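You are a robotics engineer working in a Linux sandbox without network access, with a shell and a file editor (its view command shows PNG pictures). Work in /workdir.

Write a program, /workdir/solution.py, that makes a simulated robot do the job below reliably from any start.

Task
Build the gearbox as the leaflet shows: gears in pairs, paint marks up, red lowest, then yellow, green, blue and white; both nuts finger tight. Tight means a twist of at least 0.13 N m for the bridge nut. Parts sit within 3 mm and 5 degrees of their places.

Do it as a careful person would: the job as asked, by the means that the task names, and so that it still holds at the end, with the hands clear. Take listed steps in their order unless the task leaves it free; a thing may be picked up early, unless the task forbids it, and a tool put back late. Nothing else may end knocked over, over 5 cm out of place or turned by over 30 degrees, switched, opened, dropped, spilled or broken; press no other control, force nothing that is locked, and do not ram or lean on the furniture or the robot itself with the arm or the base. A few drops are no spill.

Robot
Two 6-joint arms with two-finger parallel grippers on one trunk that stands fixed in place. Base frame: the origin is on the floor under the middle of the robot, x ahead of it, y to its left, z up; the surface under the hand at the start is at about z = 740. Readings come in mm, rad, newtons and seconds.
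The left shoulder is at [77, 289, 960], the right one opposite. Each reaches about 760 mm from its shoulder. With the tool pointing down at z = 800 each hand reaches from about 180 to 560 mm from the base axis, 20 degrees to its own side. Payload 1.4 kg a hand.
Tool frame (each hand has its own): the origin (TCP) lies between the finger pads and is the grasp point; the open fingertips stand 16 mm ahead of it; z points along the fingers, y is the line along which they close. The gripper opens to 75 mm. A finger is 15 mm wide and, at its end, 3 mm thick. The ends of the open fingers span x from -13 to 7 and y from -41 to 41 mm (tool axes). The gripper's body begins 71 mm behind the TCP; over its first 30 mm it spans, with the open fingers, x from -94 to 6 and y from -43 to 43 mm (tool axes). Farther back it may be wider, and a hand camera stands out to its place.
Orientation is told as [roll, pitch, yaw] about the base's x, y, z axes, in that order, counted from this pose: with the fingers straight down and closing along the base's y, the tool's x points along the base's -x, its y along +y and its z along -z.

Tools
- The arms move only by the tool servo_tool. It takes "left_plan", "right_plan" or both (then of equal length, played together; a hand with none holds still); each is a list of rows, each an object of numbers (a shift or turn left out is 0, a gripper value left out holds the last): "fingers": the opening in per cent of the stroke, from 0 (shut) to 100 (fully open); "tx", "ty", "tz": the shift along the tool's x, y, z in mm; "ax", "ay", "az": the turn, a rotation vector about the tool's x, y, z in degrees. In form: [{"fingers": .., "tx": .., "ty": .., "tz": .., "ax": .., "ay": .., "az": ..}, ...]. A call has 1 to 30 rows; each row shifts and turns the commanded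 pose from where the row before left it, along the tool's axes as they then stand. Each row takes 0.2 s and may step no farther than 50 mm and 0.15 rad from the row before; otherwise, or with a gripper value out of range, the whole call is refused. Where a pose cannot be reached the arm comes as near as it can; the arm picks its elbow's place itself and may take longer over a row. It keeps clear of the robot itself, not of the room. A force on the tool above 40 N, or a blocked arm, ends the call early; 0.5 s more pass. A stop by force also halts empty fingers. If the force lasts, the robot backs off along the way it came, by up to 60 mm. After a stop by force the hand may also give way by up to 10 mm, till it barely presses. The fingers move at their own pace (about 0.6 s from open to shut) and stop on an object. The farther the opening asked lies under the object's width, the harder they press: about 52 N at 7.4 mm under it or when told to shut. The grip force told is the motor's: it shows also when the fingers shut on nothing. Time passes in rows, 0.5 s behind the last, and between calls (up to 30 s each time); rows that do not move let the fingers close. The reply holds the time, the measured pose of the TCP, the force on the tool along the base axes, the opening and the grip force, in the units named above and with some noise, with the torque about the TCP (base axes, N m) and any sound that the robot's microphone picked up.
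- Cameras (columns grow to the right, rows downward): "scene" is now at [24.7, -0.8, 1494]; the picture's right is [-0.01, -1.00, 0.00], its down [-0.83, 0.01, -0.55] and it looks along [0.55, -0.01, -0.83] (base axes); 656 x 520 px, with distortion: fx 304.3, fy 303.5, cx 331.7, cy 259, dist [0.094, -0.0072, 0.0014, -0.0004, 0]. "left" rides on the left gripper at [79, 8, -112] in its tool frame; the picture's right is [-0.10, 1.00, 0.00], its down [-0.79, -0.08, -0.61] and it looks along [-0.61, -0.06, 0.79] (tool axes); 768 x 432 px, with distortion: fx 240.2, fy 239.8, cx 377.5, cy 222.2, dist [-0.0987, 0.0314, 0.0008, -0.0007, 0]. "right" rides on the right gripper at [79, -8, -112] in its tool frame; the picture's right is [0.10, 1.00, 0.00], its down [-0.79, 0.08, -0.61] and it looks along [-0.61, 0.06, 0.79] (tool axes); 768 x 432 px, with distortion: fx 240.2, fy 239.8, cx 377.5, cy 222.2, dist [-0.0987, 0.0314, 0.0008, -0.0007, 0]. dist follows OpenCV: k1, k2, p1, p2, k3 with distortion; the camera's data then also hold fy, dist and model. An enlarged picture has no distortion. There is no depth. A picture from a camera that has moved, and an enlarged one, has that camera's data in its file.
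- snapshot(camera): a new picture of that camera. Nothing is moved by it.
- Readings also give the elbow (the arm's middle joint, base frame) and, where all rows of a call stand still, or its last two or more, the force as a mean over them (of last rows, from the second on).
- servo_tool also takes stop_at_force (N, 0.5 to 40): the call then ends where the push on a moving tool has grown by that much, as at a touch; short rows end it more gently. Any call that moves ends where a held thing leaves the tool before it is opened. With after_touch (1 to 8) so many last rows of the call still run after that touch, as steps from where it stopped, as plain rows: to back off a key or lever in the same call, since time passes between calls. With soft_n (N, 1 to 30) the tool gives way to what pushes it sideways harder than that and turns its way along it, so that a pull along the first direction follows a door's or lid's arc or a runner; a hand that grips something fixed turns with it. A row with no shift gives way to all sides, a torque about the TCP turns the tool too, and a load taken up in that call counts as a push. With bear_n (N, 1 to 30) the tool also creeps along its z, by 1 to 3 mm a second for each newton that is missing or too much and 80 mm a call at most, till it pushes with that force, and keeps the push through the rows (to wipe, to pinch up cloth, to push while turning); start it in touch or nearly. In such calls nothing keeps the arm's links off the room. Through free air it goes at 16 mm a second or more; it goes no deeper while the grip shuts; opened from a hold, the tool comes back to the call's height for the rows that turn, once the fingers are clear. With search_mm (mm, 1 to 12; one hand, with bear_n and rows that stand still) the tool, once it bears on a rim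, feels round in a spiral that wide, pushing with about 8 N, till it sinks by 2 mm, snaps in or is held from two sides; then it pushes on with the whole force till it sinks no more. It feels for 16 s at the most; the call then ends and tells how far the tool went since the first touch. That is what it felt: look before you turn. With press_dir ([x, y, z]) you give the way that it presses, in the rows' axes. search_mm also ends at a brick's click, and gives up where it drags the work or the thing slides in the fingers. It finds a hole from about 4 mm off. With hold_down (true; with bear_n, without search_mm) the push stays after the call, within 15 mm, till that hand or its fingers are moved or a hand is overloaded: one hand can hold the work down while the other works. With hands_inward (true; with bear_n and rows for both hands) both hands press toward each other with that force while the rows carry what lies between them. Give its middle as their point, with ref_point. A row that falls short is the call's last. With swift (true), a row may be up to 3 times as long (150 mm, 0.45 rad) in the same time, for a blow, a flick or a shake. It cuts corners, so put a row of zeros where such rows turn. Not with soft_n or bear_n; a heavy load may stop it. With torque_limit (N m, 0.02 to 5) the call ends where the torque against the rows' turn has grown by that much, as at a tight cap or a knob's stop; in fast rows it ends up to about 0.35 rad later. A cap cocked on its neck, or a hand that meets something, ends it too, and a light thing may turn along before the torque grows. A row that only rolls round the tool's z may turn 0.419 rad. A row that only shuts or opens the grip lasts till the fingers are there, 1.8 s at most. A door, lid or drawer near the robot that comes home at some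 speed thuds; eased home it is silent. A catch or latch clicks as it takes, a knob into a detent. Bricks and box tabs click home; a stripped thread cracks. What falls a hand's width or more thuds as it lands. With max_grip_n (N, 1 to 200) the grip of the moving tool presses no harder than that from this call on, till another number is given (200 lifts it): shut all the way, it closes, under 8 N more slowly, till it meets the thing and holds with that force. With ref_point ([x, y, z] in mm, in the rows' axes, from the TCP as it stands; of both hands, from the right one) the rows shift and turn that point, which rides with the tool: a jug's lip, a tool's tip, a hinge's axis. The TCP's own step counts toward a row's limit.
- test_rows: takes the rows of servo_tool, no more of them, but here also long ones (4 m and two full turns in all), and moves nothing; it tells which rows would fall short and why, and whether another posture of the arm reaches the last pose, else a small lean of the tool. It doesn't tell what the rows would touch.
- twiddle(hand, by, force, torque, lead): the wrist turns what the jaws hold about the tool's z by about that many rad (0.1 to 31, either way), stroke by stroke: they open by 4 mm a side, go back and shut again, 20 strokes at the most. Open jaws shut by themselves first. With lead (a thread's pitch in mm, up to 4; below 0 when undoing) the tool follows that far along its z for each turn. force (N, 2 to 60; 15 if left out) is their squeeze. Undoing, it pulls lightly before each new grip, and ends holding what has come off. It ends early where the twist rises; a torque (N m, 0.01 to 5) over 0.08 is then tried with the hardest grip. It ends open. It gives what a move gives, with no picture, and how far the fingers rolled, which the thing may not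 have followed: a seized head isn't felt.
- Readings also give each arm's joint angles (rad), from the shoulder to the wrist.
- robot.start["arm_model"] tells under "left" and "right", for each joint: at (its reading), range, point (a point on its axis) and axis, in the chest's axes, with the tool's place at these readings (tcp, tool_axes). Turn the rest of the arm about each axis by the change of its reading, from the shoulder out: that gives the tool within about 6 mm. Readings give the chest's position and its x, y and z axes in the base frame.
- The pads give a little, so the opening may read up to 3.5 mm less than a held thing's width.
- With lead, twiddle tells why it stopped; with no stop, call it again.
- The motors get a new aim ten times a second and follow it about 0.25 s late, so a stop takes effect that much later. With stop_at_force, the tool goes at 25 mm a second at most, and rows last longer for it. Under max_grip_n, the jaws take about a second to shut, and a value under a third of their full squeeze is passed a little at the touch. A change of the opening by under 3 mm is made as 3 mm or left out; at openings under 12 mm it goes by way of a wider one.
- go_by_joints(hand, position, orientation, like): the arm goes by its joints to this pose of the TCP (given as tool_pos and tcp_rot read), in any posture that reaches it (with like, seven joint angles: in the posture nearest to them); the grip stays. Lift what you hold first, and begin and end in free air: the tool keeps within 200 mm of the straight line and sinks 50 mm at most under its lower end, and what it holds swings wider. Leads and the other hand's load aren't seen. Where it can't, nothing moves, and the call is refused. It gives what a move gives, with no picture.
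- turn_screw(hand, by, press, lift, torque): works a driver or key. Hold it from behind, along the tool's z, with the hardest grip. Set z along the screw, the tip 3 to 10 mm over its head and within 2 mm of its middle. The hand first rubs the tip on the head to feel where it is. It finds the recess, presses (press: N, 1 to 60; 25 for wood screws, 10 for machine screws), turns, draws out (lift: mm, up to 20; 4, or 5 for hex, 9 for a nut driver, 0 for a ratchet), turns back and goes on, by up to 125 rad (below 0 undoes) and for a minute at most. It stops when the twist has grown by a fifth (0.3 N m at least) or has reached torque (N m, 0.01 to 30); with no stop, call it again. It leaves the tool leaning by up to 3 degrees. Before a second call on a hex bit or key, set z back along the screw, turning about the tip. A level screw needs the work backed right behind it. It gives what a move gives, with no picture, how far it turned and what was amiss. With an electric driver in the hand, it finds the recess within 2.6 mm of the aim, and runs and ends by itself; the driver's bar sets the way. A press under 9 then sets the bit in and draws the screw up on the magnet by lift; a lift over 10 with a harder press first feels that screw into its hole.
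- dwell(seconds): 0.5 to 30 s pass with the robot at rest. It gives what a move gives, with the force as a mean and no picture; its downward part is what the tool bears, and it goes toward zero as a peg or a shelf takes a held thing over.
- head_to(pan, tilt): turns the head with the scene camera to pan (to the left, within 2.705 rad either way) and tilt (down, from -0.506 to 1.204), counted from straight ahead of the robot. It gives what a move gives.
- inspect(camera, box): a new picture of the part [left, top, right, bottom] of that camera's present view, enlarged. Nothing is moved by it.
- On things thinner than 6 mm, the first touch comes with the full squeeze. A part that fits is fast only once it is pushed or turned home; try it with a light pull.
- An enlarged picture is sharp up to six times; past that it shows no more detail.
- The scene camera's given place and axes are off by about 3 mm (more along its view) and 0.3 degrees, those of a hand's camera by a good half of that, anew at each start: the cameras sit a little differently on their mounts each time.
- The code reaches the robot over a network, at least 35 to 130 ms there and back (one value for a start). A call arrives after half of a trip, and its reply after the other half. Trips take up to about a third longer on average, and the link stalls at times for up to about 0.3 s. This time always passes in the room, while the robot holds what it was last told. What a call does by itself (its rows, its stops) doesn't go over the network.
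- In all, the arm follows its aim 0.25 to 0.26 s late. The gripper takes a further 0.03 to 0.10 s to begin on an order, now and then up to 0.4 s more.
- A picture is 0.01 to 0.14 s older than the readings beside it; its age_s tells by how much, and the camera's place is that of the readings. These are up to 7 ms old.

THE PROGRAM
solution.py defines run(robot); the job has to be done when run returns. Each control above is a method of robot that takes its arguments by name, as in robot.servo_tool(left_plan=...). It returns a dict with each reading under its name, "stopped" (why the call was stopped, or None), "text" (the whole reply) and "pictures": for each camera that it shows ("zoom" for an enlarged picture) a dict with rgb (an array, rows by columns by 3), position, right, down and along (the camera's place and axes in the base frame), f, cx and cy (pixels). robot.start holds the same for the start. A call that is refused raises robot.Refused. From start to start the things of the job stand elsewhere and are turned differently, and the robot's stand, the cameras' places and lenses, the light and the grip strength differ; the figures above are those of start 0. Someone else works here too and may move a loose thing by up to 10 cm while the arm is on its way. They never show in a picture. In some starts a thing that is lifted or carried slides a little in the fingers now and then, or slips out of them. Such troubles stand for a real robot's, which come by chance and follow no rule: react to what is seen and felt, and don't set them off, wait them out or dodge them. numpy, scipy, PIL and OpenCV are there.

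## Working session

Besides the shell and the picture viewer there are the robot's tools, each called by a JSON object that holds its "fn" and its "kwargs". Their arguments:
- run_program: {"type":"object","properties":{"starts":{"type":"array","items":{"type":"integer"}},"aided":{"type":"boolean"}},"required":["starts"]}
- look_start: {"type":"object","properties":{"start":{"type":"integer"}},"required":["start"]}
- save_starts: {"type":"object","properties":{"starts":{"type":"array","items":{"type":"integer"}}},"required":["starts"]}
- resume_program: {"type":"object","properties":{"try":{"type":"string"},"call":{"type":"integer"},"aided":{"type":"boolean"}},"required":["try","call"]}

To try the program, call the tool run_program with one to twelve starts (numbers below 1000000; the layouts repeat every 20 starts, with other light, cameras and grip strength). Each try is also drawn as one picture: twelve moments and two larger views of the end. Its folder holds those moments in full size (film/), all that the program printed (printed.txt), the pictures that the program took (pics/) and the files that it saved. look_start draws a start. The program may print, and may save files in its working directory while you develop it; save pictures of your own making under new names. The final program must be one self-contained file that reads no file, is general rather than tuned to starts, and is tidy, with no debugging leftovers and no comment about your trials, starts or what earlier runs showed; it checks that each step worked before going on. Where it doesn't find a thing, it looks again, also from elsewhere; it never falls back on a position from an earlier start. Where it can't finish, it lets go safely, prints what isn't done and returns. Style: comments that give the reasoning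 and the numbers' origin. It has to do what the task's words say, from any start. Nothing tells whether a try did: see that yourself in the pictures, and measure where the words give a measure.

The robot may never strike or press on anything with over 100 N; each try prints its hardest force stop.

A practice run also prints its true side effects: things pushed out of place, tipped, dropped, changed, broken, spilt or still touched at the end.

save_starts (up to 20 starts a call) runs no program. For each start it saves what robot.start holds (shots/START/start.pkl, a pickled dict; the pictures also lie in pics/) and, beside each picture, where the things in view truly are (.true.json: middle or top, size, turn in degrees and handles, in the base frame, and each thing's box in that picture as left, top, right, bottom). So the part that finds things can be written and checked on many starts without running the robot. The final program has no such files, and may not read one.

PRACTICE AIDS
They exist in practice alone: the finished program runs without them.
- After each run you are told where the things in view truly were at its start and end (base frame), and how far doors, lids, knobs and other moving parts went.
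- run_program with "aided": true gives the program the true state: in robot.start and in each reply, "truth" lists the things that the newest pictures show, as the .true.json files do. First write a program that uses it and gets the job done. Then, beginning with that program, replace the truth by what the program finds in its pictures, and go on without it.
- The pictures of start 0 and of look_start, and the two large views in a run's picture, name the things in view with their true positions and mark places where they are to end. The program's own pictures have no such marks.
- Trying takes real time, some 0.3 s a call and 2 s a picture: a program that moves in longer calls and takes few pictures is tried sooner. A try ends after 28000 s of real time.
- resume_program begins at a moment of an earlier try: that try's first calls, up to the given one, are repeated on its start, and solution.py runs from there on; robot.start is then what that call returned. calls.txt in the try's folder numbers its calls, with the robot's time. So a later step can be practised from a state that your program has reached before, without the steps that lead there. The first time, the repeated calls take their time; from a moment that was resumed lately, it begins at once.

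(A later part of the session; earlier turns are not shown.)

```bash
cd /workdir && cat src/45_* src/50_* src/55_*
```

```text
# ------------------------------------------------------------------------------------------------
# The kit's parts.  Their sizes were measured in the hand cameras' pictures.
# ------------------------------------------------------------------------------------------------
MAT = 752.0                  # the mat's top; the frame is levelled so that it lies there
THIN, THICK = 8.5, 11.0      # the shafts' radii
SHAFT_LENGTH = 155.0
BEARING_TOP, SHAFT_TOP, STUD_TOP = MAT + 30, MAT + 160, MAT + 174
SHOULDER, BRIDGE_TOP = MAT + 146.5, MAT + 158.5      # the bridge lies on the posts' shoulders
# The base and the bridge have their origin on the thick shaft's axis and y toward the thin one's.
SHAFT_AT, STUD_AT = {THIN: 62.0, THICK: 0.0}, {THIN: 125.0, THICK: -75.0}
BRIDGE_MIDDLE, BRIDGE_SIZE = vec(0, 25, 0), vec(44, 232, 12)
NUT_FLATS, NUT_HEIGHT, PITCH = 17.0, 13.0, 1.5


def prism(corners, height):
    """The top and upright edges of a prism over these corners, given counter-clockwise."""
    corners = np.array(corners, float)
    following = np.roll(corners, -1, 0)
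    sides = unit(np.cross(following - corners, UP))
    return ([(a, b, UP, side) for a, b, side in zip(corners, following, sides)]
            + [(a, a - height * UP, m, n) for a, m, n in zip(corners, sides, np.roll(sides, 1, 0))])


def gear_shape(bore, pitch_radius):
    return Shape([(bore + 1.5, 0, 1), (bore + 6.0, 0, -1)],
                 [(bore + 0.5, bore + 6.5, -7, 0), (bore + 0.5, pitch_radius + 2, -19, -7)], silhouettes=False)


def ring_shape(bore, radius, height):
    return Shape([(bore + 1.0, 0, 1), (radius - 0.4, 0, -1), (radius, 0.4 - height, 0)],
                 [(bore + 0.6, radius, -height, 0)])


def shaft_top_shape(radius, length):
    return Shape([(radius - 2, 0, -1), (radius, -2, 0)], [(-1, radius, -length, -2)])


def shaft_foot_shape(radius, length):
    return Shape([(radius, 2, 0)], [(-1, radius, 2, length)])


def bearing_shape(bore):
    return Shape([(bore + 4.05, 0, 1), (bore + 8.95, 0, -1)])


STUD_SHAPE = Shape([(4, 0, -1), (5, -1.8, 0), (8.7, -27, 0)], [(-1, 5, -27, -1.5), (-1, 9, -50, -27.5)])
STUD_TIP = Shape(STUD_SHAPE.rims[:2], [(-1, 5, -15, -1.5)])      # what stands out of the bridge
NUT_SHAPE = Shape([(5.25, 0, 1), (11, -12.7, 0)], [(5, 8.4, -11, 0), (5, 11, -13, -11)],
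                  prism(NUT_FLATS / np.sqrt(3) * heading(np.arange(6) * np.pi / 3), 10.5),
                  silhouettes=False, period=np.pi / 3)
BRIDGE_SHAPE = Shape([(radius, 1, 0, y) for bore, y in SHAFT_AT.items() for radius in (bore + 0.7, bore + 5.6)]
                     + [(6.3, 0, 0, y) for y in STUD_AT.values()],
                     lines=prism(BRIDGE_MIDDLE + BRIDGE_SIZE / 2 * [[1, 1, 0], [-1, 1, 0], [-1, -1, 0], [1, -1, 0]], 12),
                     period=2 * np.pi)
# Either end of the bridge, from the middle of its stud hole, with y toward the other end.
BRIDGE_END = Shape([(6.3, 0, 0)], lines=prism([(-22, 60, 0), (-22, -16, 0), (22, -16, 0), (22, 60, 0)], 12)[:3])

# Top faces as the cameras show them: a colour, and the range of its brightest channel.
TINTS = {"red": ((200, 70, 68), 60, 255), "yellow": ((205, 180, 55), 70, 255),
         "green": ((55, 150, 85), 50, 255), "blue": ((65, 108, 200), 60, 255),
         "white": ((210, 210, 210), 125, 255), "black": ((40, 40, 44), 0, 95),
         "brass": ((170, 135, 55), 40, 255), "steel": ((150, 150, 155), 40, 255)}


class Part:
    """A part of the kit.  `height` is that of its top face when it stands on the mat; the fingers
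    take it by `width`, down to `depth` under that face; its tint shows on a circle of radius
    `mark`; `blocks` are cylinders (y, radius, low z, high z) that hold it; `leads` are the points
    of its underside that have to find their way when it is put in place."""

    def __init__(self, name, shape, height, width, depth, tint, mark, blocks, bore=0.0, mass=0.0, teeth=0):
        self.name, self.shape, self.height, self.width, self.depth = name, shape, height, width, depth
        self.tint, self.mark = tint, mark * heading(np.arange(12) * np.pi / 6)
        self.blocks, self.bore, self.mass, self.teeth = np.array(blocks, float), bore, mass, teeth
        self.leads, self.middle = -height * UP[None], vec(0, self.blocks[:, 0].mean(), 0)
        self.pose, self.placed = None, False

    def belongs(self, onto, station, level, seated=None):
        """Tells its place in the gearbox: on which other part, at which y of the base, with its top
        at which height, and the edges that it shows there."""
        self.onto, self.station, self.level, self.seated = onto, station, level, seated or self.shape
        return self

    def outline(self):
        return self.seated if self.placed else self.shape


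def steel(radius, bore, height):
    """The mass (kg) of a steel ring."""
    return 7.85e-6 * np.pi * (radius ** 2 - bore ** 2) * height


def ring(name, bore, radius, height, tint):
    return Part(name, ring_shape(bore, radius, height), height, 2 * radius, height - 1, tint, bore + 3,
                [(0, radius, -height, 0)], bore, steel(radius, bore, height))


def gear(name, bore, teeth, tint):
    """The gears are of module 2, so the number of teeth is also the pitch radius.  They are taken
    by the hub, which stands 7 mm high."""
    return Part(name, gear_shape(bore, teeth), 19, 2 * bore + 13, 7, tint, bore + 3.7,
                [(0, teeth + 2, -19, -7), (0, bore + 6.5, -7, 0)], bore, steel(teeth - 1, bore, 12), teeth)


def side_of_kit(bore, size, finish):
    """The bearing, shaft, rings, stud and nut of one side of the gearbox, from the bottom up."""
    bearing = Part(f"{size} bearing", bearing_shape(bore), BEARING_TOP - MAT, 0, 0, "black", bore + 6.5,
                   [(0, bore + 18.5, -30, 0)], bore).belongs(None, SHAFT_AT[bore], BEARING_TOP)
    shaft = Part(f"{size} shaft", shaft_top_shape(bore, 120), SHAFT_LENGTH, 2 * bore, 30, "steel", 3,
                 [(0, bore, -SHAFT_LENGTH, 0)], bore, steel(bore, 0, SHAFT_LENGTH))
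    shaft.belongs(bearing, SHAFT_AT[bore], SHAFT_TOP, shaft_top_shape(bore, 12))
    rings = [ring(f"{size} collar", bore, bore + 8, 8, "brass"),
             *(gear(f"{tint} {finish} gear", bore, teeth if bore == THIN else 62 - teeth, tint)
               for tint, teeth in (("red", 18), ("yellow", 22), ("green", 26), ("blue", 30), ("white", 34))),
             ring(f"{size} sleeve", bore, bore + 5.5, 12, "black")]
    for part, level in zip(rings, BEARING_TOP + np.cumsum([part.height for part in rings])):
        hiding = [*part.shape.tubes, (-1, bore + 1, 0, SHAFT_TOP - level)]
        part.belongs(shaft, SHAFT_AT[bore], level, Shape(part.shape.rims, hiding, silhouettes=False))
    stud = Part(f"stud by the {size} shaft", STUD_SHAPE, STUD_TOP - MAT, 0, 0, "steel", 2,
                [(0, 5, -50, 0), (0, 9, -STUD_TOP + MAT, SHOULDER - STUD_TOP)]).belongs(None, STUD_AT[bore], STUD_TOP)
    nut = Part(f"nut by the {size} shaft", NUT_SHAPE, NUT_HEIGHT, NUT_FLATS, 9, "brass", 7, [(0, 11, -13, 0)],
               mass=0.02).belongs(stud, STUD_AT[bore], BRIDGE_TOP + NUT_HEIGHT)
    bearing.placed = stud.placed = True      # they are of a piece with the base
    return bearing, shaft, rings, stud, nut


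class Kit:
    """All the parts; `order` is that in which the leaflet has them put in place."""

    def __init__(self):
        self.bearings, self.shafts, rings, self.studs, self.nuts = zip(side_of_kit(THIN, "thin", "bright"),
                                                                       side_of_kit(THICK, "thick", "dark"))
        self.rings = [part for pair in zip(*rings) for part in pair]
        self.gears = [part for part in self.rings if part.teeth]
        self.bridge = Part("bridge", BRIDGE_SHAPE, 12, 44, 11, "brass", THICK + 3.2,
                           [(y, 24, -12, 0) for y in np.linspace(-72, 122, 11)], mass=0.27).belongs(None, 0, BRIDGE_TOP)
        self.bridge.leads = np.array([(0, y, -12) for y in STUD_AT.values()])
        self.order = [*self.shafts, *self.rings, self.bridge, *self.nuts]
        self.parts = [*self.bearings, *self.studs, *self.order]


# ------------------------------------------------------------------------------------------------
# Finding the parts.  A tile is a picture and the area (x0, x1, y0, y1) of the table that it shows.
# ------------------------------------------------------------------------------------------------
TABLE = (280, 660, -450, 450)        # all of the table that the hands reach


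def tint_likeness(colours, tint):
    """0 to 1: by hue and saturation, which the light changes little, and a wide range of shade."""
    colour, darkest, brightest = TINTS[tint]
    chroma = lambda c: (c + 10) / np.sum(c + 10, -1, keepdims=True)
    shade = colours.max(-1)
    astray = np.maximum(darkest - shade, 0) + np.maximum(shade - brightest, 0)
    unlike = np.sum((chroma(colours) - chroma(vec(*colour))) ** 2, -1)
    return np.exp(-0.5 * (unlike / 0.11 ** 2 + (astray / 20) ** 2))


def toothed(view, pose, teeth):
    """0 to 1: how much of the flicker along a gear's pitch circle has the rhythm of its teeth."""
    angles = np.arange(360) * np.pi / 180
    grey = view.colours(pose.point(teeth * heading(angles) - 7 * UP)).mean(1)
    power = np.abs(np.fft.rfft(grey)) ** 2
    return power[teeth - 1:teeth + 2].sum() / (power[12:60].sum() + 1e4)


def likeness(part, view, pose, by_teeth=False):
    """0 to 1: how surely the thing that was fitted at this pose is that part."""
    value = pose.support * np.median(tint_likeness(view.colours(pose.point(part.mark)), part.tint))
    return value * min(1, 0.1 + 2 * toothed(view, pose, part.teeth)) if by_teeth and part.teeth else value


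def search(part, tiles):
    """Where pictures show a part standing upright, as (pose, picture), the likeliest first.  The tint
    picks the places at which the edges are tried."""
    step, shape, rough, found = 1.5, part.outline(), [], []
    for view, area in tiles:
        x, y = np.mgrid[area[0]:area[1]:step, area[2]:area[3]:step]
        places = np.dstack([x, y, np.full_like(x, part.level if part.placed else MAT + part.height)])
        middle, pixels = places.mean((0, 1)), view.project(places[:, :, None] + part.mark[::3])
        likely = (tint_likeness(view.sample(pixels), part.tint).mean(-1) > 0.4) & view.inside(pixels).all(-1)
        score = np.full(x.shape, -1.0)
        score[likely] = edge_scores(shape.round_part(), view, middle, np.eye(3),
                                    places[likely] - middle, step * view.scale(middle))
        rough += [(score.flat[i], view, places.reshape(-1, 3)[i]) for i in peaks(score, 5)]
    for _, view, p in sorted(rough, key=lambda r: -r[0])[:10]:
        turns = [turn(spin * UP) for spin in np.arange(0, shape.period or 0.01, 0.05)]
        R = max(turns, key=lambda R: edge_scores(shape, view, p, R, np.zeros(3), step * view.scale(p)))
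        pose = fit(shape, view, Pose(p, R, (1.5, 1.5, 0.3), 0.005, 0.1))
        found.append((likeness(part, view, pose, by_teeth=True), Pose(pose.p, pose.R), view))
    return [(pose, view) for value, pose, view in sorted(found, key=lambda f: -f[0]) if value > 0.3]


def areas(rows, columns):
    xs, ys = np.linspace(*TABLE[:2], rows + 1), np.linspace(*TABLE[2:], columns + 1)
    return [(*xs[i:i + 2], *ys[j:j + 2]) for i, j in product(range(rows), range(columns))]


def scene_tiles(robot, rows, columns, pan=0.0, tilt=1.0):
    """The table in so many enlarged pictures of the scene camera."""
    robot.head_to(pan=pan, tilt=tilt)
    lens, tiles = View(robot.snapshot(camera="scene")["pictures"]["scene"]), []
    for area in areas(rows, columns):
        corners = list(product(area[:2] + vec(-25, 25), area[2:] + vec(-25, 25), (MAT, SHAFT_TOP + 5)))
        tiles.append((View(robot.inspect(camera="scene", box=box_round(lens, corners))["pictures"]["zoom"]), area))
    return tiles


def hand_tiles(arm):
    """What a hand's camera shows well of the table, in areas small enough to be seen from one angle."""
    view, cells = arm.look(), areas(4, 9)
    middles = np.array([(np.mean(cell[:2]), np.mean(cell[2:]), MAT + 15) for cell in cells])
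    shown = view.inside(view.project(middles), 20) & ~behind_hand(view, middles)
    return [(view, cell) for cell, middle, seen in zip(cells, middles, shown) if seen and view.scale(middle) > 0.55]


def observe(arm, shape, prior, turns=((0, 0, 0),)):
    """Takes an enlarged picture of where a thing should be, and fits its shape there."""
    spread = 2.5 * np.sqrt(np.diag(prior.cov)[:3])
    view = arm.look(prior.point(shape.corners(4)) + np.array(list(product(*zip(-spread, spread)))) @ prior.R.T)
    return fit(shape, view, prior, turns), view


def sight(arm, part, prior, shape=None, turns=((0, 0, 0),)):
    """Measures a part where it should be; what does not show is looked at again from higher up."""
    for rise in (0, 15):
        if rise:
            arm.go(arm.goal[0] + rise * UP, step=8)
        pose, view = observe(arm, shape or part.outline(), prior, turns)
        note('   like', part.name, '%.2f' % likeness(part, view, pose))  # DEV
        if likeness(part, view, pose) > 0.22:
            part.pose = pose
            return pose
    raise Trouble(f"the {part.name} is not to be seen where it should be")


# ------------------------------------------------------------------------------------------------
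# Keeping clear.  What stands on the mat is a list of upright cylinders (x, y, radius, top), and
# what moves is a cloud of spheres (x, y, z, radius).
# ------------------------------------------------------------------------------------------------
EMPTY = np.zeros((0, 4))


def spheres_along(a, b, radius, pitch=7.0):
    a, b = np.asarray(a, float), np.asarray(b, float)
    return np.linspace(np.r_[a, radius], np.r_[b, radius], int(norm(b - a) / pitch) + 2)


@lru_cache(maxsize=64)
def hand_spheres(gap, side):
    """The hand in the tool's axes, measured in the other hand's pictures: the fingers, which widen
    and thicken toward the body, the body's face, its motor, and the camera on its bar."""
    cloud = []
    for back, sign in product(np.linspace(0, 78, 13), (-1, 1)):
        far, thick = np.interp(back, (0, 42, 58, 66), (-5, -43, -70, -100)), 3 + back / 3
        for y in (gap / 2, gap / 2 + thick):
            cloud.append(spheres_along((7, sign * y, 16 - back), (far, sign * y, 16 - back), 0))
    cloud += [spheres_along((5, y, -67), (-92, y, -67), 5) for y in np.linspace(-38, 38, 11)]
    cloud += [spheres_along((-44, 0, -95), (-44, 0, -190), 32, 15),
              spheres_along((0, 8 * side, -123), (88, 8 * side, -123), 8),
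              spheres_along((86, 8 * side, -120), (90, 8 * side, -124), 19)]
    return np.vstack(cloud)


def placed(spheres, p, R):
    return np.c_[p + spheres[:, :3] @ R.T, spheres[:, 3]]


def points_of(part):
    """Points on a part's sides and underside, in its own frame, as spheres of no size."""
    cloud = []
    for y, radius, low, high in part.blocks:
        circles = [(radius, z) for z in np.arange(low, high, 15)]
        for r, z in circles + [(r, low) for r in np.arange(0.1, radius - 4, 9)]:
            cloud.append(vec(0, y, z) + r * heading(np.arange(0, 2 * np.pi, 8 / r)))
    return np.pad(np.vstack(cloud), ((0, 0), (0, 1)))


def cylinders_of(blocks, pose):
    """Cylinders that hold these blocks; a block that lies or leans is covered by a row of them."""
    if abs(pose.axis[2]) > 0.99:
        return [(*pose.point((0, y, high))[:2], radius, max(pose.point([(0, y, low), (0, y, high)])[:, 2]))
                for y, radius, low, high in blocks]
    return [(x, y, r, z + r) for at, radius, low, high in blocks
            for x, y, z, r in spheres_along(*pose.point([(0, at, low), (0, at, high)]), radius)]


def distance(spheres, cylinders):
    """The least distance between a cloud and the cylinders; below 0 where they overlap."""
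    aside = np.linalg.norm(spheres[:, None, :2] - cylinders[:, :2], axis=2) - cylinders[:, 2]
    above = spheres[:, 2:3] - cylinders[:, 3]
    apart = np.hypot(np.maximum(aside, 0), np.maximum(above, 0)) + np.minimum(np.maximum(aside, above), 0)
    return float(np.min(apart - spheres[:, 3:]))


def clearance(arm, poses, gap, cylinders, cargo=EMPTY, bend=0.7, floor=-np.inf):
    """How near hand, forearm and cargo come to the cylinders in these poses; -inf out of reach.
    It looks no further once the room is under `floor`."""
    least, links, hand = np.inf, None, np.vstack([hand_spheres(round(gap), arm.side), cargo])
    for p, R in poses:
        links = arm.links_for(p, R, links, bend)
        if links is None:
            return -np.inf
        elbow, wrist = arm.links.frames(links)[2][2:4]
        motors = spheres_along(p + R @ vec(-44, 0, -166), wrist, 50, 25)
        cloud = np.vstack([placed(hand, p, R), motors, spheres_along(elbow, wrist, 45, 30)])
        least = min(least, distance(cloud, cylinders))
        if least < floor:
            break
    return least


def detours(p0, R0, p, R):
    """Ways between two poses as lists of legs, the shortest first: straight, over what is between
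    them, or round it on the near or the far side."""
    ways = []
    for option in product((0, 15, 30, 50, 80, 120, 170, 230), (0, -60, -130, 60, 120), (0, 0.5), (0, -0.5, 0.5)):
        rise, aside, arch, early = option
        a, b = (at_height(end, max(end[2], min(p0[2], p[2]) + rise)) for end in (p0, p))
        via = (a + b) / 2 + vec(aside, 0, arch * abs(a[2] - b[2])), turn((0.5 + early) * turn_of(R @ R0.T)) @ R0
        corners = [(p0, R0), (a, R0), via, (b, R), (p, R)] if any(option) else [(p0, R0), (p, R)]
        legs = [(a, b) for a, b in zip(corners, corners[1:]) if norm(a[0] - b[0]) + norm(a[1] - b[1]) > 1e-3]
        ways.append((sum(norm(a[0] - b[0]) for a, b in legs) + 20 * abs(early), legs))
    return [legs for _, legs in sorted(ways, key=lambda way: way[0])]


def route(arm, p, R, gap, cylinders, cargo):
    """Poses that lead to p, R by the shortest way that has room to spare, else by the roomiest."""
    bend = min(0.55, (arm.posture.q + arm.deviation(arm.posture))[2] - 0.15)     # it may begin stretched
    room_at = lambda poses, floor: clearance(arm, poses, gap, cylinders, cargo, bend, floor)
    ends = min(room_at([end], -np.inf) for end in (arm.goal, (p, R)))    # no way has more room
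    most, best = min(0, ends - 3), None
    for legs in detours(*arm.goal, p, R):
        room = room_at([pose for a, b in legs for pose in arm.poses_to(*b, 12, a)], most + 0.5)
        if room > most + 0.5:
            most, best = room, [pose for a, b in legs for pose in arm.poses_to(*b, 30, a)] or [(p, R)]
        if most > min(18, ends - 2):
            break
    if best is None:
        raise Trouble(f"the {arm.name} hand finds no free way")
    return best
```

```bash
cd /workdir && cat src/60_* src/65_*
```

```text
# ------------------------------------------------------------------------------------------------
# The bench: the robot with what it knows of the things before it.
# ------------------------------------------------------------------------------------------------
# The base's plate and the feet of its posts, as blocks.
BASE_BLOCKS = ([(y, radius, 0, 6) for y, radius in ((0, 58), (62, 45), (-40, 42), (95, 35))]
               + [(y, radius, 0, top) for y in STUD_AT.values() for radius, top in ((27, 6), (16, 22))])
# Poses of the left hand (the right one's are mirrored): x, y, z, yaw, lean, roll.  The tour covers the
# reach in which the work is done and turns every joint widely, while neighbouring pictures still
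# share most of their view.  The lookouts show the mat, also behind the gearbox.
TOUR = [(330, 250, 1000, -0.3, 0.0, 0.0), (400, 300, 995, -0.7, 0.2, 0.15),
        (480, 250, 995, -0.9, 0.45, 0.0), (510, 200, 995, -0.3, 0.5, -0.15),
        (460, 60, 1000, -0.55, 0.5, 0.0), (400, 20, 1000, 0.0, 0.35, 0.15),
        (350, 0, 995, 0.4, 0.15, 0.0), (330, 100, 1060, -0.2, 0.3, -0.2),
        (260, 150, 1000, -0.6, -0.1, 0.0), (270, 40, 900, 0.0, 0.1, 0.1),
        (290, 120, 860, -0.4, 0.4, 0.0), (280, 280, 860, -0.2, 0.1, -0.2),
        (300, 380, 900, -0.8, 0.3, 0.2), (300, 350, 1000, 0.2, 0.0, 0.0)]
LOOKOUTS = [(490, 230, 975, -0.9, 0.3, 0.0), (440, 150, 975, 0.5, 0.2, 0.0)]


def mirrored(arm, x, y, z, yaw, lean, roll):
    return vec(x, arm.side * y, z), tool_axes(arm.side * yaw, lean) @ turn(vec(arm.side * roll, 0, 0))


def line_through(small, large):
    """The base's axes, from a point on its thin side and one on its thick side."""
    return turn(np.arctan2(large[0] - small[0], small[1] - large[1]) * UP)


class Bench:
    def __init__(self, robot):
        self.robot, self.kit = robot, Kit()
        self.arms, self.cups, self.spots, self.calibrated = [], [], [], False

    # -- where things are
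    def base(self):
        """The base's pose by its studs: its place by the better seen, its line by both."""
        R = line_through(*(stud.pose.p for stud in self.kit.studs))
        stud = min(self.kit.studs, key=lambda stud: np.trace(stud.pose.cov[:3, :3]))
        return Pose(stud.pose.p - R @ vec(0, stud.station, stud.height), R)

    def seat(self, part):
        """The pose that a part is to have in the gearbox."""
        base = self.base()
        below, level = (part.onto.pose.p, part.onto.level) if part.onto else (base.p, MAT)
        return Pose(below + (part.level - level) * UP, base.R)

    def cylinders(self, *without):
        found = [(0, 0, 1000, MAT - 15), *self.cups]         # the table, told low: the fingers may come near it
        if self.kit.studs[0].pose:
            found += cylinders_of(BASE_BLOCKS, self.base())
        for part in self.kit.parts:
            if part.pose and part not in without:
                found += cylinders_of(part.blocks, part.pose)
        return np.array(found)

    # -- moving about
    def around(self, arm):
        """What an arm has to keep clear of, and the cargo that it has to keep clear."""
        if not arm.held:
            return self.cylinders(), EMPTY
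        return self.cylinders(arm.held.part), placed(points_of(arm.held.part), arm.held.pose.p, arm.held.pose.R)

    def travel(self, arm, p, R, opening=None, learn=0.6):
        """Takes the hand, and what it holds, to a pose by a free way."""
        arm.follow(route(arm, p, R, max(arm.gap, opening or 0), *self.around(arm)), opening, learn)

    def park(self, arm):
        self.travel(arm, *arm.parking, learn=0.0)
        arm.anchor()

    # -- looking round
    def in_sight(self, view, point, *without):
        """Whether no other known thing stands at a point, or between it and a camera."""
        return distance(spheres_along(point - 4 * UP, view.pos, 2, 4), self.cylinders(*without)) > 0

    def still_there(self, part, tiles):
        """False unless a part shows where it was, or is hidden there."""
        if part.pose is None:
            return False
        view = min(tiles, key=lambda tile: abs(np.mean(tile[1][2:]) - part.pose.p[1]))[0]
        if not part.placed and not self.in_sight(view, part.pose.p, part):
            return True
        pose = fit(part.outline(), view, Pose(part.pose.p, part.pose.R, (2.5, 2.5, 0.3), 0.005, 0.03))
        self.dev.append('%.2f' % likeness(part, view, pose))  # DEV
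        return likeness(part, view, pose) > 0.25

    def looks(self):
        """Tiles of the whole table, from one place after another."""
        yield scene_tiles(self.robot, 2, 3)
        yield scene_tiles(self.robot, 2, 3, 0.35, 0.85)
        for arm in self.arms if self.calibrated else ():
            tiles = []
            for lookout in LOOKOUTS:
                self.travel(arm, *mirrored(arm, *lookout), opening=STROKE)
                tiles += hand_tiles(arm)
            self.park(arm)
            yield tiles

    def find_base(self, marks, tiles):
        """Finds the base by its two bearings or shafts, and puts all that is on it there."""
        for (small, _), (large, _) in product(*(search(mark, tiles) for mark in marks)):
            if abs(norm((small.p - large.p)[:2]) - SHAFT_AT[THIN]) < 3:
                R = line_through(small.p, large.p)
                for part in self.kit.parts:
                    if part.placed:
                        part.pose = Pose(at_height(large.p + part.station * R[:, 1], part.level), R, 3)
                note('base found', large.p, np.degrees(yaw_of(R)))  # DEV
                return True
        return False

    def survey(self):
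        """Makes sure that the base and the loose parts are where they were, for someone may move them,
        and looks for those that are not; a part that is not found has no pose.  The arms are parked."""
        marks = [shaft if shaft.placed else shaft.onto for shaft in self.kit.shafts]
        loose = [part for part in self.kit.order if not part.placed]
        tiles, looks = scene_tiles(self.robot, 1, 2), self.looks()
        self.dev = []  # DEV
        gone = [part for part in marks + loose if not self.still_there(part, tiles)]
        note('there', ' '.join(self.dev), 'gone', [part.name for part in gone][:4])  # DEV
        adrift = any(mark in gone for mark in marks)
        for part in loose:
            part.pose = None if part in gone else part.pose
        while (adrift or not all(part.pose for part in loose)) and (tiles := next(looks, None)):
            adrift = adrift and not self.find_base(marks, tiles)
            for part in loose:
                if marks[0].pose and not part.pose:
                    part.pose = next((pose for pose, view in search(part, tiles) if self.in_sight(view, pose.p)), None)
                    if self.calibrated: note('found', part.name, part.pose and part.pose.p)  # DEV
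        if not marks[0].pose:
            raise Trouble("the base is not to be found")

    # -- getting ready
    def prepare(self):
        """Finds the parts, and calibrates the arms."""
        self.arms = [Arm(self.robot, name) for name in ("left", "right")]
        for arm in self.arms:
            arm.anchor()
        self.survey()
        self.cups = [(*shaft.pose.p[:2], 17, MAT + 21) for shaft in self.kit.shafts if shaft.pose]
        self.spots = [at_height(ring.pose.p, MAT) for ring in self.kit.rings if ring.pose]     # sure to be on the mat
        shots = [shot for arm in self.arms for shot in self.tour(arm)]
        adjust_bundle(shots, *match_corners([view for _, _, view in shots]))
        self.level_frame(shots)
        self.calibrated = True

    def tour(self, arm):
        """Takes an arm round its tour and returns its shots.  As yet the hand may be 20 mm from where
        it is reckoned, so the low poses are raised till they have ample room."""
        shots = []
        for p, R in (mirrored(arm, *pose) for pose in TOUR):
            while p[2] < 980 and clearance(arm, arm.poses_to(p, R, 20), STROKE, self.cylinders(), bend=0.3) < 30:
                p = p + 20 * UP
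                note('tour raised', p)  # DEV
            arm.go(p, R, step=35)
            view = arm.look()
            shots.append((arm, arm.posture, view))
        self.park(arm)
        return shots

    def move_frame(self, shift, R):
        for arm in self.arms:
            arm.links = arm.links.moved(shift, R)
            arm.moved_to(arm.posture.q)
            arm.goal = arm.p, arm.R

    def level_frame(self, shots):
        """Turns and shifts the arms' common frame, which the bundle adjustment leaves up to some degrees
        off, so that the gears lie where the survey has them: on a level mat."""
        # The TCP's readings are right to some millimetres, which is good enough to find the gears by.
        self.move_frame(*rigid_fit([arm.tool_pose(posture)[0] for arm, posture, _ in shots],
                                   [arm.chain.pose(posture.q)[0] for arm, posture, _ in shots]))
        seen = {}
        for arm in self.arms:
            for lookout in LOOKOUTS:
                self.travel(arm, *mirrored(arm, *lookout))
                for gear in self.kit.gears:
                    if gear.pose and arm.side * gear.pose.p[1] > 0 and arm.sees(gear.pose.p):
                        prior = seen.get(gear, Pose(gear.pose.p, shift=(7, 7, 4))).loosened(0.5, 0.01)
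                        pose, view = observe(arm, gear.shape, prior)
                        note(gear.name, '%.2f' % likeness(gear, view, pose, True), pose.p - gear.pose.p, np.degrees(turn_of(pose.R)))  # DEV
                        if likeness(gear, view, pose, by_teeth=True) > 0.3:
                            seen[gear] = pose
            self.park(arm)
        if len(seen) < 5:
            raise Trouble("the hand cameras show too few gears to level the frame by")
        shift, R = rigid_fit([pose.p for pose in seen.values()], [gear.pose.p for gear in seen])
        self.move_frame(shift, R)
        note('level', np.degrees(turn_of(R)), np.array([shift + R @ pose.p - gear.pose.p for gear, pose in seen.items()]).T)  # DEV


# ------------------------------------------------------------------------------------------------
# Taking hold of a part and bringing it somewhere.
# ------------------------------------------------------------------------------------------------
FINGER_CORNER = vec(7, 0, 16)       # the fingertips' lowest point when the tool leans forward
LEANS = (0.15, 0.25, 0.35, 0.45, 0.55, 0.65, 0.8)
HOVER = 35.0                        # from this high over its grip the camera sees a part well
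ROOMY = 12.0                        # clearance beyond which nothing is gained


class Held:
    """A part in the fingers, its pose in the tool's axes, and these axes as they were when it was taken."""

    def __init__(self, part, pose, taken):
        self.part, self.pose, self.taken = part, pose, taken

    def tool_for(self, point, R):
        """The tool pose, as near as may be to the axes R, that has the part upright at a point."""
        R = swing(R @ self.pose.axis, UP) @ R
        return point - R @ self.pose.p, R


def grip_pose(part, R, point):
    """Where the tool goes to take an upright part with its top at a point: the fingertips' corner as
    deep as the part allows, and 4 mm before its axis, so that the pads meet it over their height."""
    return point - (part.depth - 0.3) * UP - R @ FINGER_CORNER + 4 * unit(R[:, 0] * [1, 1, 0]), R


def upright_grip(part, R):
    """A function of a part's pose that gives the grip with these axes, turned to a nut's flats."""
    to_flats = lambda pose: wrap(yaw_of(pose.R) - yaw_of(R), part.shape.period) if part.shape.period else 0
    return lambda pose: grip_pose(part, turn(to_flats(pose) * UP) @ R, pose.p)


def best_yaw(arm, yaws, poses_at, gap, cylinders, sight=None):
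    """The first of these yaws at which the poses leave ample room, else the roomiest.  From the
    first pose, no post may stand between the camera and the point in `sight`."""
    best = (-np.inf, yaws[0])
    for yaw in yaws:
        poses = poses_at(yaw)
        room = min(clearance(arm, poses, gap, cylinders), ROOMY)
        if sight is not None:
            eye = poses[0][0] + poses[0][1] @ arm.mount[0]
            tall = cylinders[(cylinders[:, 3] > SHOULDER) & (np.linalg.norm(cylinders[:, :2] - sight[:2], axis=1) > 20)]
            room -= 8 * (distance(spheres_along(eye, sight, 15), tall) < 0)
        best = max(best, (room, yaw), key=lambda b: b[0])
        if room == ROOMY:
            break
    return best


def yaws_round(yaw, part=None):
    """Yaws to try, the nearest to this one first.  A nut can only be taken by its flats."""
    if part is None or not part.shape.period:
        return yaw + np.array(sorted(np.arange(-5, 6) * 0.25, key=abs))
    first = wrap(yaw_of(part.pose.R) - yaw, part.shape.period)
    return yaw + np.array(sorted(first + part.shape.period * np.arange(-1, 2), key=abs))


def column(pose, heights):
    return [(pose[0] + height * UP, pose[1]) for height in heights]


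def approach(arm, part, lean, others, target=None, heights=(HOVER, 15, 0)):
    """The room that an arm has, and the tool's axes, for taking an upright part where it stands, or
    for holding it at these heights over a target."""
    point, gap = (part.pose.p, part.width + 16) if target is None else (target, part.width + 10)
    room, yaw = best_yaw(arm, yaws_round(arm.bearing_of(point), part if target is None else None),
                         lambda yaw: column(grip_pose(part, tool_axes(yaw, lean), point), heights),
                         gap, others, at_height(point, BEARING_TOP))
    return room, tool_axes(yaw, lean)


def plan(bench, part, target, heights):
    """An arm, and the tool's axes for taking a part and for holding it at these heights over a
    target.  Both have the same lean, the least that reaches, so that the part stays upright."""
    options, others = [], bench.cylinders(part)
    for lean, arm in product(LEANS, bench.arms):
        room, R = approach(arm, part, lean, others, target, heights)
        if room >= 0:
            room_to_take, R_pick = approach(arm, part, lean, others)
            room = min(room, room_to_take)
        if room >= 0:
            options.append((room - 10 * lean, arm, R_pick, R))
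        if room > 6:
            break
    if not options:
        raise Trouble(f"no hand has room and reach for the {part.name}")
    best = max(options, key=lambda option: option[0])  # DEV
    note('plan', best[1].name, '%.1f' % best[0], 'lean %.2f' % np.arccos(-best[2][2, 2]), 'yaws', np.array([yaw_of(R) for R in best[2:]]))  # DEV
    return max(options, key=lambda option: option[0])[1:]


def observe_held(arm, part, pose, swings):
    """Where a held part is.  The ends of a long one are looked at one by one, the nearer first."""
    ends = [(part.shape, np.zeros(3), np.eye(3))]
    if part.shape is BRIDGE_SHAPE:
        ends = [(BRIDGE_END, vec(0, y, 0), turn(np.pi * (y > 0) * UP)) for y in STUD_AT.values()]
        ends.sort(key=lambda end: pose.point(end[1]) @ arm.R[:, 2])
    elif part.height == SHAFT_LENGTH:
        ends.append((shaft_foot_shape(part.bore, 60), -SHAFT_LENGTH * UP, np.eye(3)))
    supports = []
    for shape, origin, R in ends:
        pose = observe(arm, shape, pose.at(origin, R), np.outer(swings, arm.R[:, 1]))[0].at(-origin @ R, R.T)
        supports.append(pose.support)
        pose, swings = pose.loosened(0.15, 0.01), (0,)
    pose.support = min(supports[0], 2 * supports[-1])        # the far end is harder to see
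    return pose


def check_hold(arm):
    """Measures how the part lies in the fingers: it may have slid, or swung about the closing line."""
    held, arm.held = arm.held, None          # it does not hide itself
    part, tries = held.part, []
    for slide, swings in ((1.0, (0,)), (4.0, (0, -0.15, 0.15, -0.3, 0.3))):
        prior = Pose(held.pose.point(part.middle), held.pose.R, (slide, 1.0, slide), 0.012, 0.02)
        prior.cov[4, 4] += (0.03 * slide) ** 2
        tries.append(observe_held(arm, part, prior.at(-part.middle).moved(arm.p, arm.R), swings))
        if tries[-1].support > 0.5:
            break
    arm.held, pose = held, max(tries, key=lambda pose: pose.support).seen_from(arm.p, arm.R)
    if pose.support < 0.25:
        raise Trouble(f"the {part.name} does not lie in the fingers as it should")
    note('held', held.part.name, pose.p - held.pose.p, np.degrees(turn_of(pose.R @ held.pose.R.T)), 'gap', arm.gap)  # DEV
    held.pose = pose


def as_gripped(part, pose):
    """The pose (tool axes) that the pads bring a part into: its flanks flat on them, and midway."""
    period = np.pi if part.shape.period > np.pi else part.shape.period
    closing = pose.R[1]                      # the closing line in the part's axes
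    angle = np.arctan2(closing[1], closing[0])
    if period:                               # a bar's flanks face its x, a nut's corners do
        angle -= wrap(angle - (period < np.pi) * period / 2, period)
    pose = pose.at(part.middle).moved(np.zeros(3), np.eye(3))
    pose.R = swing(pose.R @ heading(angle), vec(0, 1, 0)) @ pose.R
    pose.p[1] = 0
    return pose.at(-part.middle)


def pick(bench, arm, part, grip, lift, opening=None):
    """Looks at a part from close by, takes it and lifts it; `grip` gives the tool's pose for it."""
    opening = opening or part.width + 16
    bench.travel(arm, *column(grip(part.pose), [HOVER])[0], opening=opening)
    p, R = grip(sight(arm, part, Pose(part.pose.p, part.pose.R, (5, 5, 1), 0.012, 0.04)))
    if clearance(arm, column((p, R), (10, 0)), opening, bench.cylinders(part), bend=0.55) < -4:
        raise Trouble(f"the hand has no room to take the {part.name} where it now stands")
    arm.go(p + 10 * UP, R, step=8, learn=0.6)
    arm.go(p, step=4)
    if arm.p[2] > p[2] + 1:
        arm.go(p - 0.5 * UP, learn=0.6)
    st(arm, 'at')  # DEV
    arm.set_fingers(0)
    if not part.width - 4 < arm.gap < part.width + 1.5:
        raise Trouble(f"the fingers did not get hold of the {part.name}")
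    arm.held, arm.posture.load = Held(part, as_gripped(part, part.pose.seen_from(arm.p, arm.R)), R), part.mass
    arm.go(p + lift * UP, step=8, learn=0.3)
    check_hold(arm)


def vantage(bench, arm, point, R, sights):
    """The tool pose, as near as may be to that which holds the part at this point, from which the
    camera sees all of the points in `sights` past the part."""
    lens, (shift, axes) = copy(arm.lens), arm.true_mount()
    ahead, aside = unit(-R[:, 0] * [1, 1, 0]), R[:, 1]
    steps = np.array(list(product(range(-60, 61, 10), range(-70, 71, 10), range(0, 51, 10))), float)
    for step in steps[np.argsort(np.linalg.norm(steps, axis=1), kind="stable")]:
        p, R = arm.held.tool_for(point + step @ [ahead, aside, UP], R)
        lens.pos, lens.R, lens.hand = p + R @ shift, R @ axes, (p, R, arm.gap, arm.held)
        if (lens.inside(lens.project(sights), 15).all() and not behind_hand(lens, sights).any()
                and clearance(arm, [(p, R)], arm.gap, *bench.around(arm)) > 8):
            note('vantage', step)  # DEV
            return p, R
    raise Trouble(f"the camera cannot see past the {arm.held.part.name}")


def misses(arm):
    """How far the held part's leads are from where the last move was to bring them."""
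    leads = arm.held.pose.point(arm.held.part.leads)
    return arm.p + leads @ arm.R.T - arm.goal[0] - leads @ arm.goal[1].T


def line_up(arm, point, R, high, low):
    """Brings the held part upright over a point.  Each move lands about half a millimetre off at
    random, so it tries till one lands well, a little lower each time, which keeps the joints'
    friction as it will be on the way down."""
    for height in np.linspace(high, low, 7):
        arm.go(*arm.held.tool_for(point + height * UP, R), step=8, learn=0.6)
        off = np.linalg.norm(misses(arm)[:, :2], axis=1).max()
        if off < 0.7:
            break
    note('line_up %.1f at %.0f' % (off, height))  # DEV


def lower(arm, point, R, step):
    """Takes the held part down to a point; returns by how much it stayed above it."""
    arm.go(*arm.held.tool_for(point, R), step=step)
    st(arm, 'lower')  # DEV
    return misses(arm)[:, 2].max()


def feel(arm, radius):
    """Takes a part that bears on a rim round a spiral, so that it finds its way in."""
    (p, R), t = arm.goal, np.linspace(0, 1, 24)
    arm.follow([(p + offset, R) for offset in (*(radius * np.sqrt(t)[:, None] * heading(6 * np.pi * t)), 0)])
    st(arm, 'feel')  # DEV


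def release(arm, rise):
    """Opens the fingers a little, and takes the hand up and away."""
    part, arm.held, arm.posture.load = arm.held.part, None, 0.0
    arm.set_fingers(part.width + 10)
    arm.go(*arm.goal)
    arm.go(arm.goal[0] + rise * UP, step=12)


def free_spots(bench, part):
    """Where the part's top would be on those of the known spots of the mat that have room for it."""
    others, cloud = bench.cylinders(part), points_of(part)
    points = [spot + part.height * UP for spot in bench.spots]
    return [point for point in points if distance(placed(cloud, point, np.eye(3)), others) > 8]


def set_down(bench, arm, point, R):
    """Stands the held part on the mat, or a shaft in its cup."""
    part = arm.held.part
    bench.travel(arm, *arm.held.tool_for(point + HOVER * UP, R))
    lower(arm, point + 6 * UP, R, 6)
    if lower(arm, point - 1.5 * UP, R, 2) > 10:
        feel(arm, 5)
    part.pose = Pose(point, turn(yaw_of(arm.R @ arm.held.pose.R) * UP))
    release(arm, HOVER)
```

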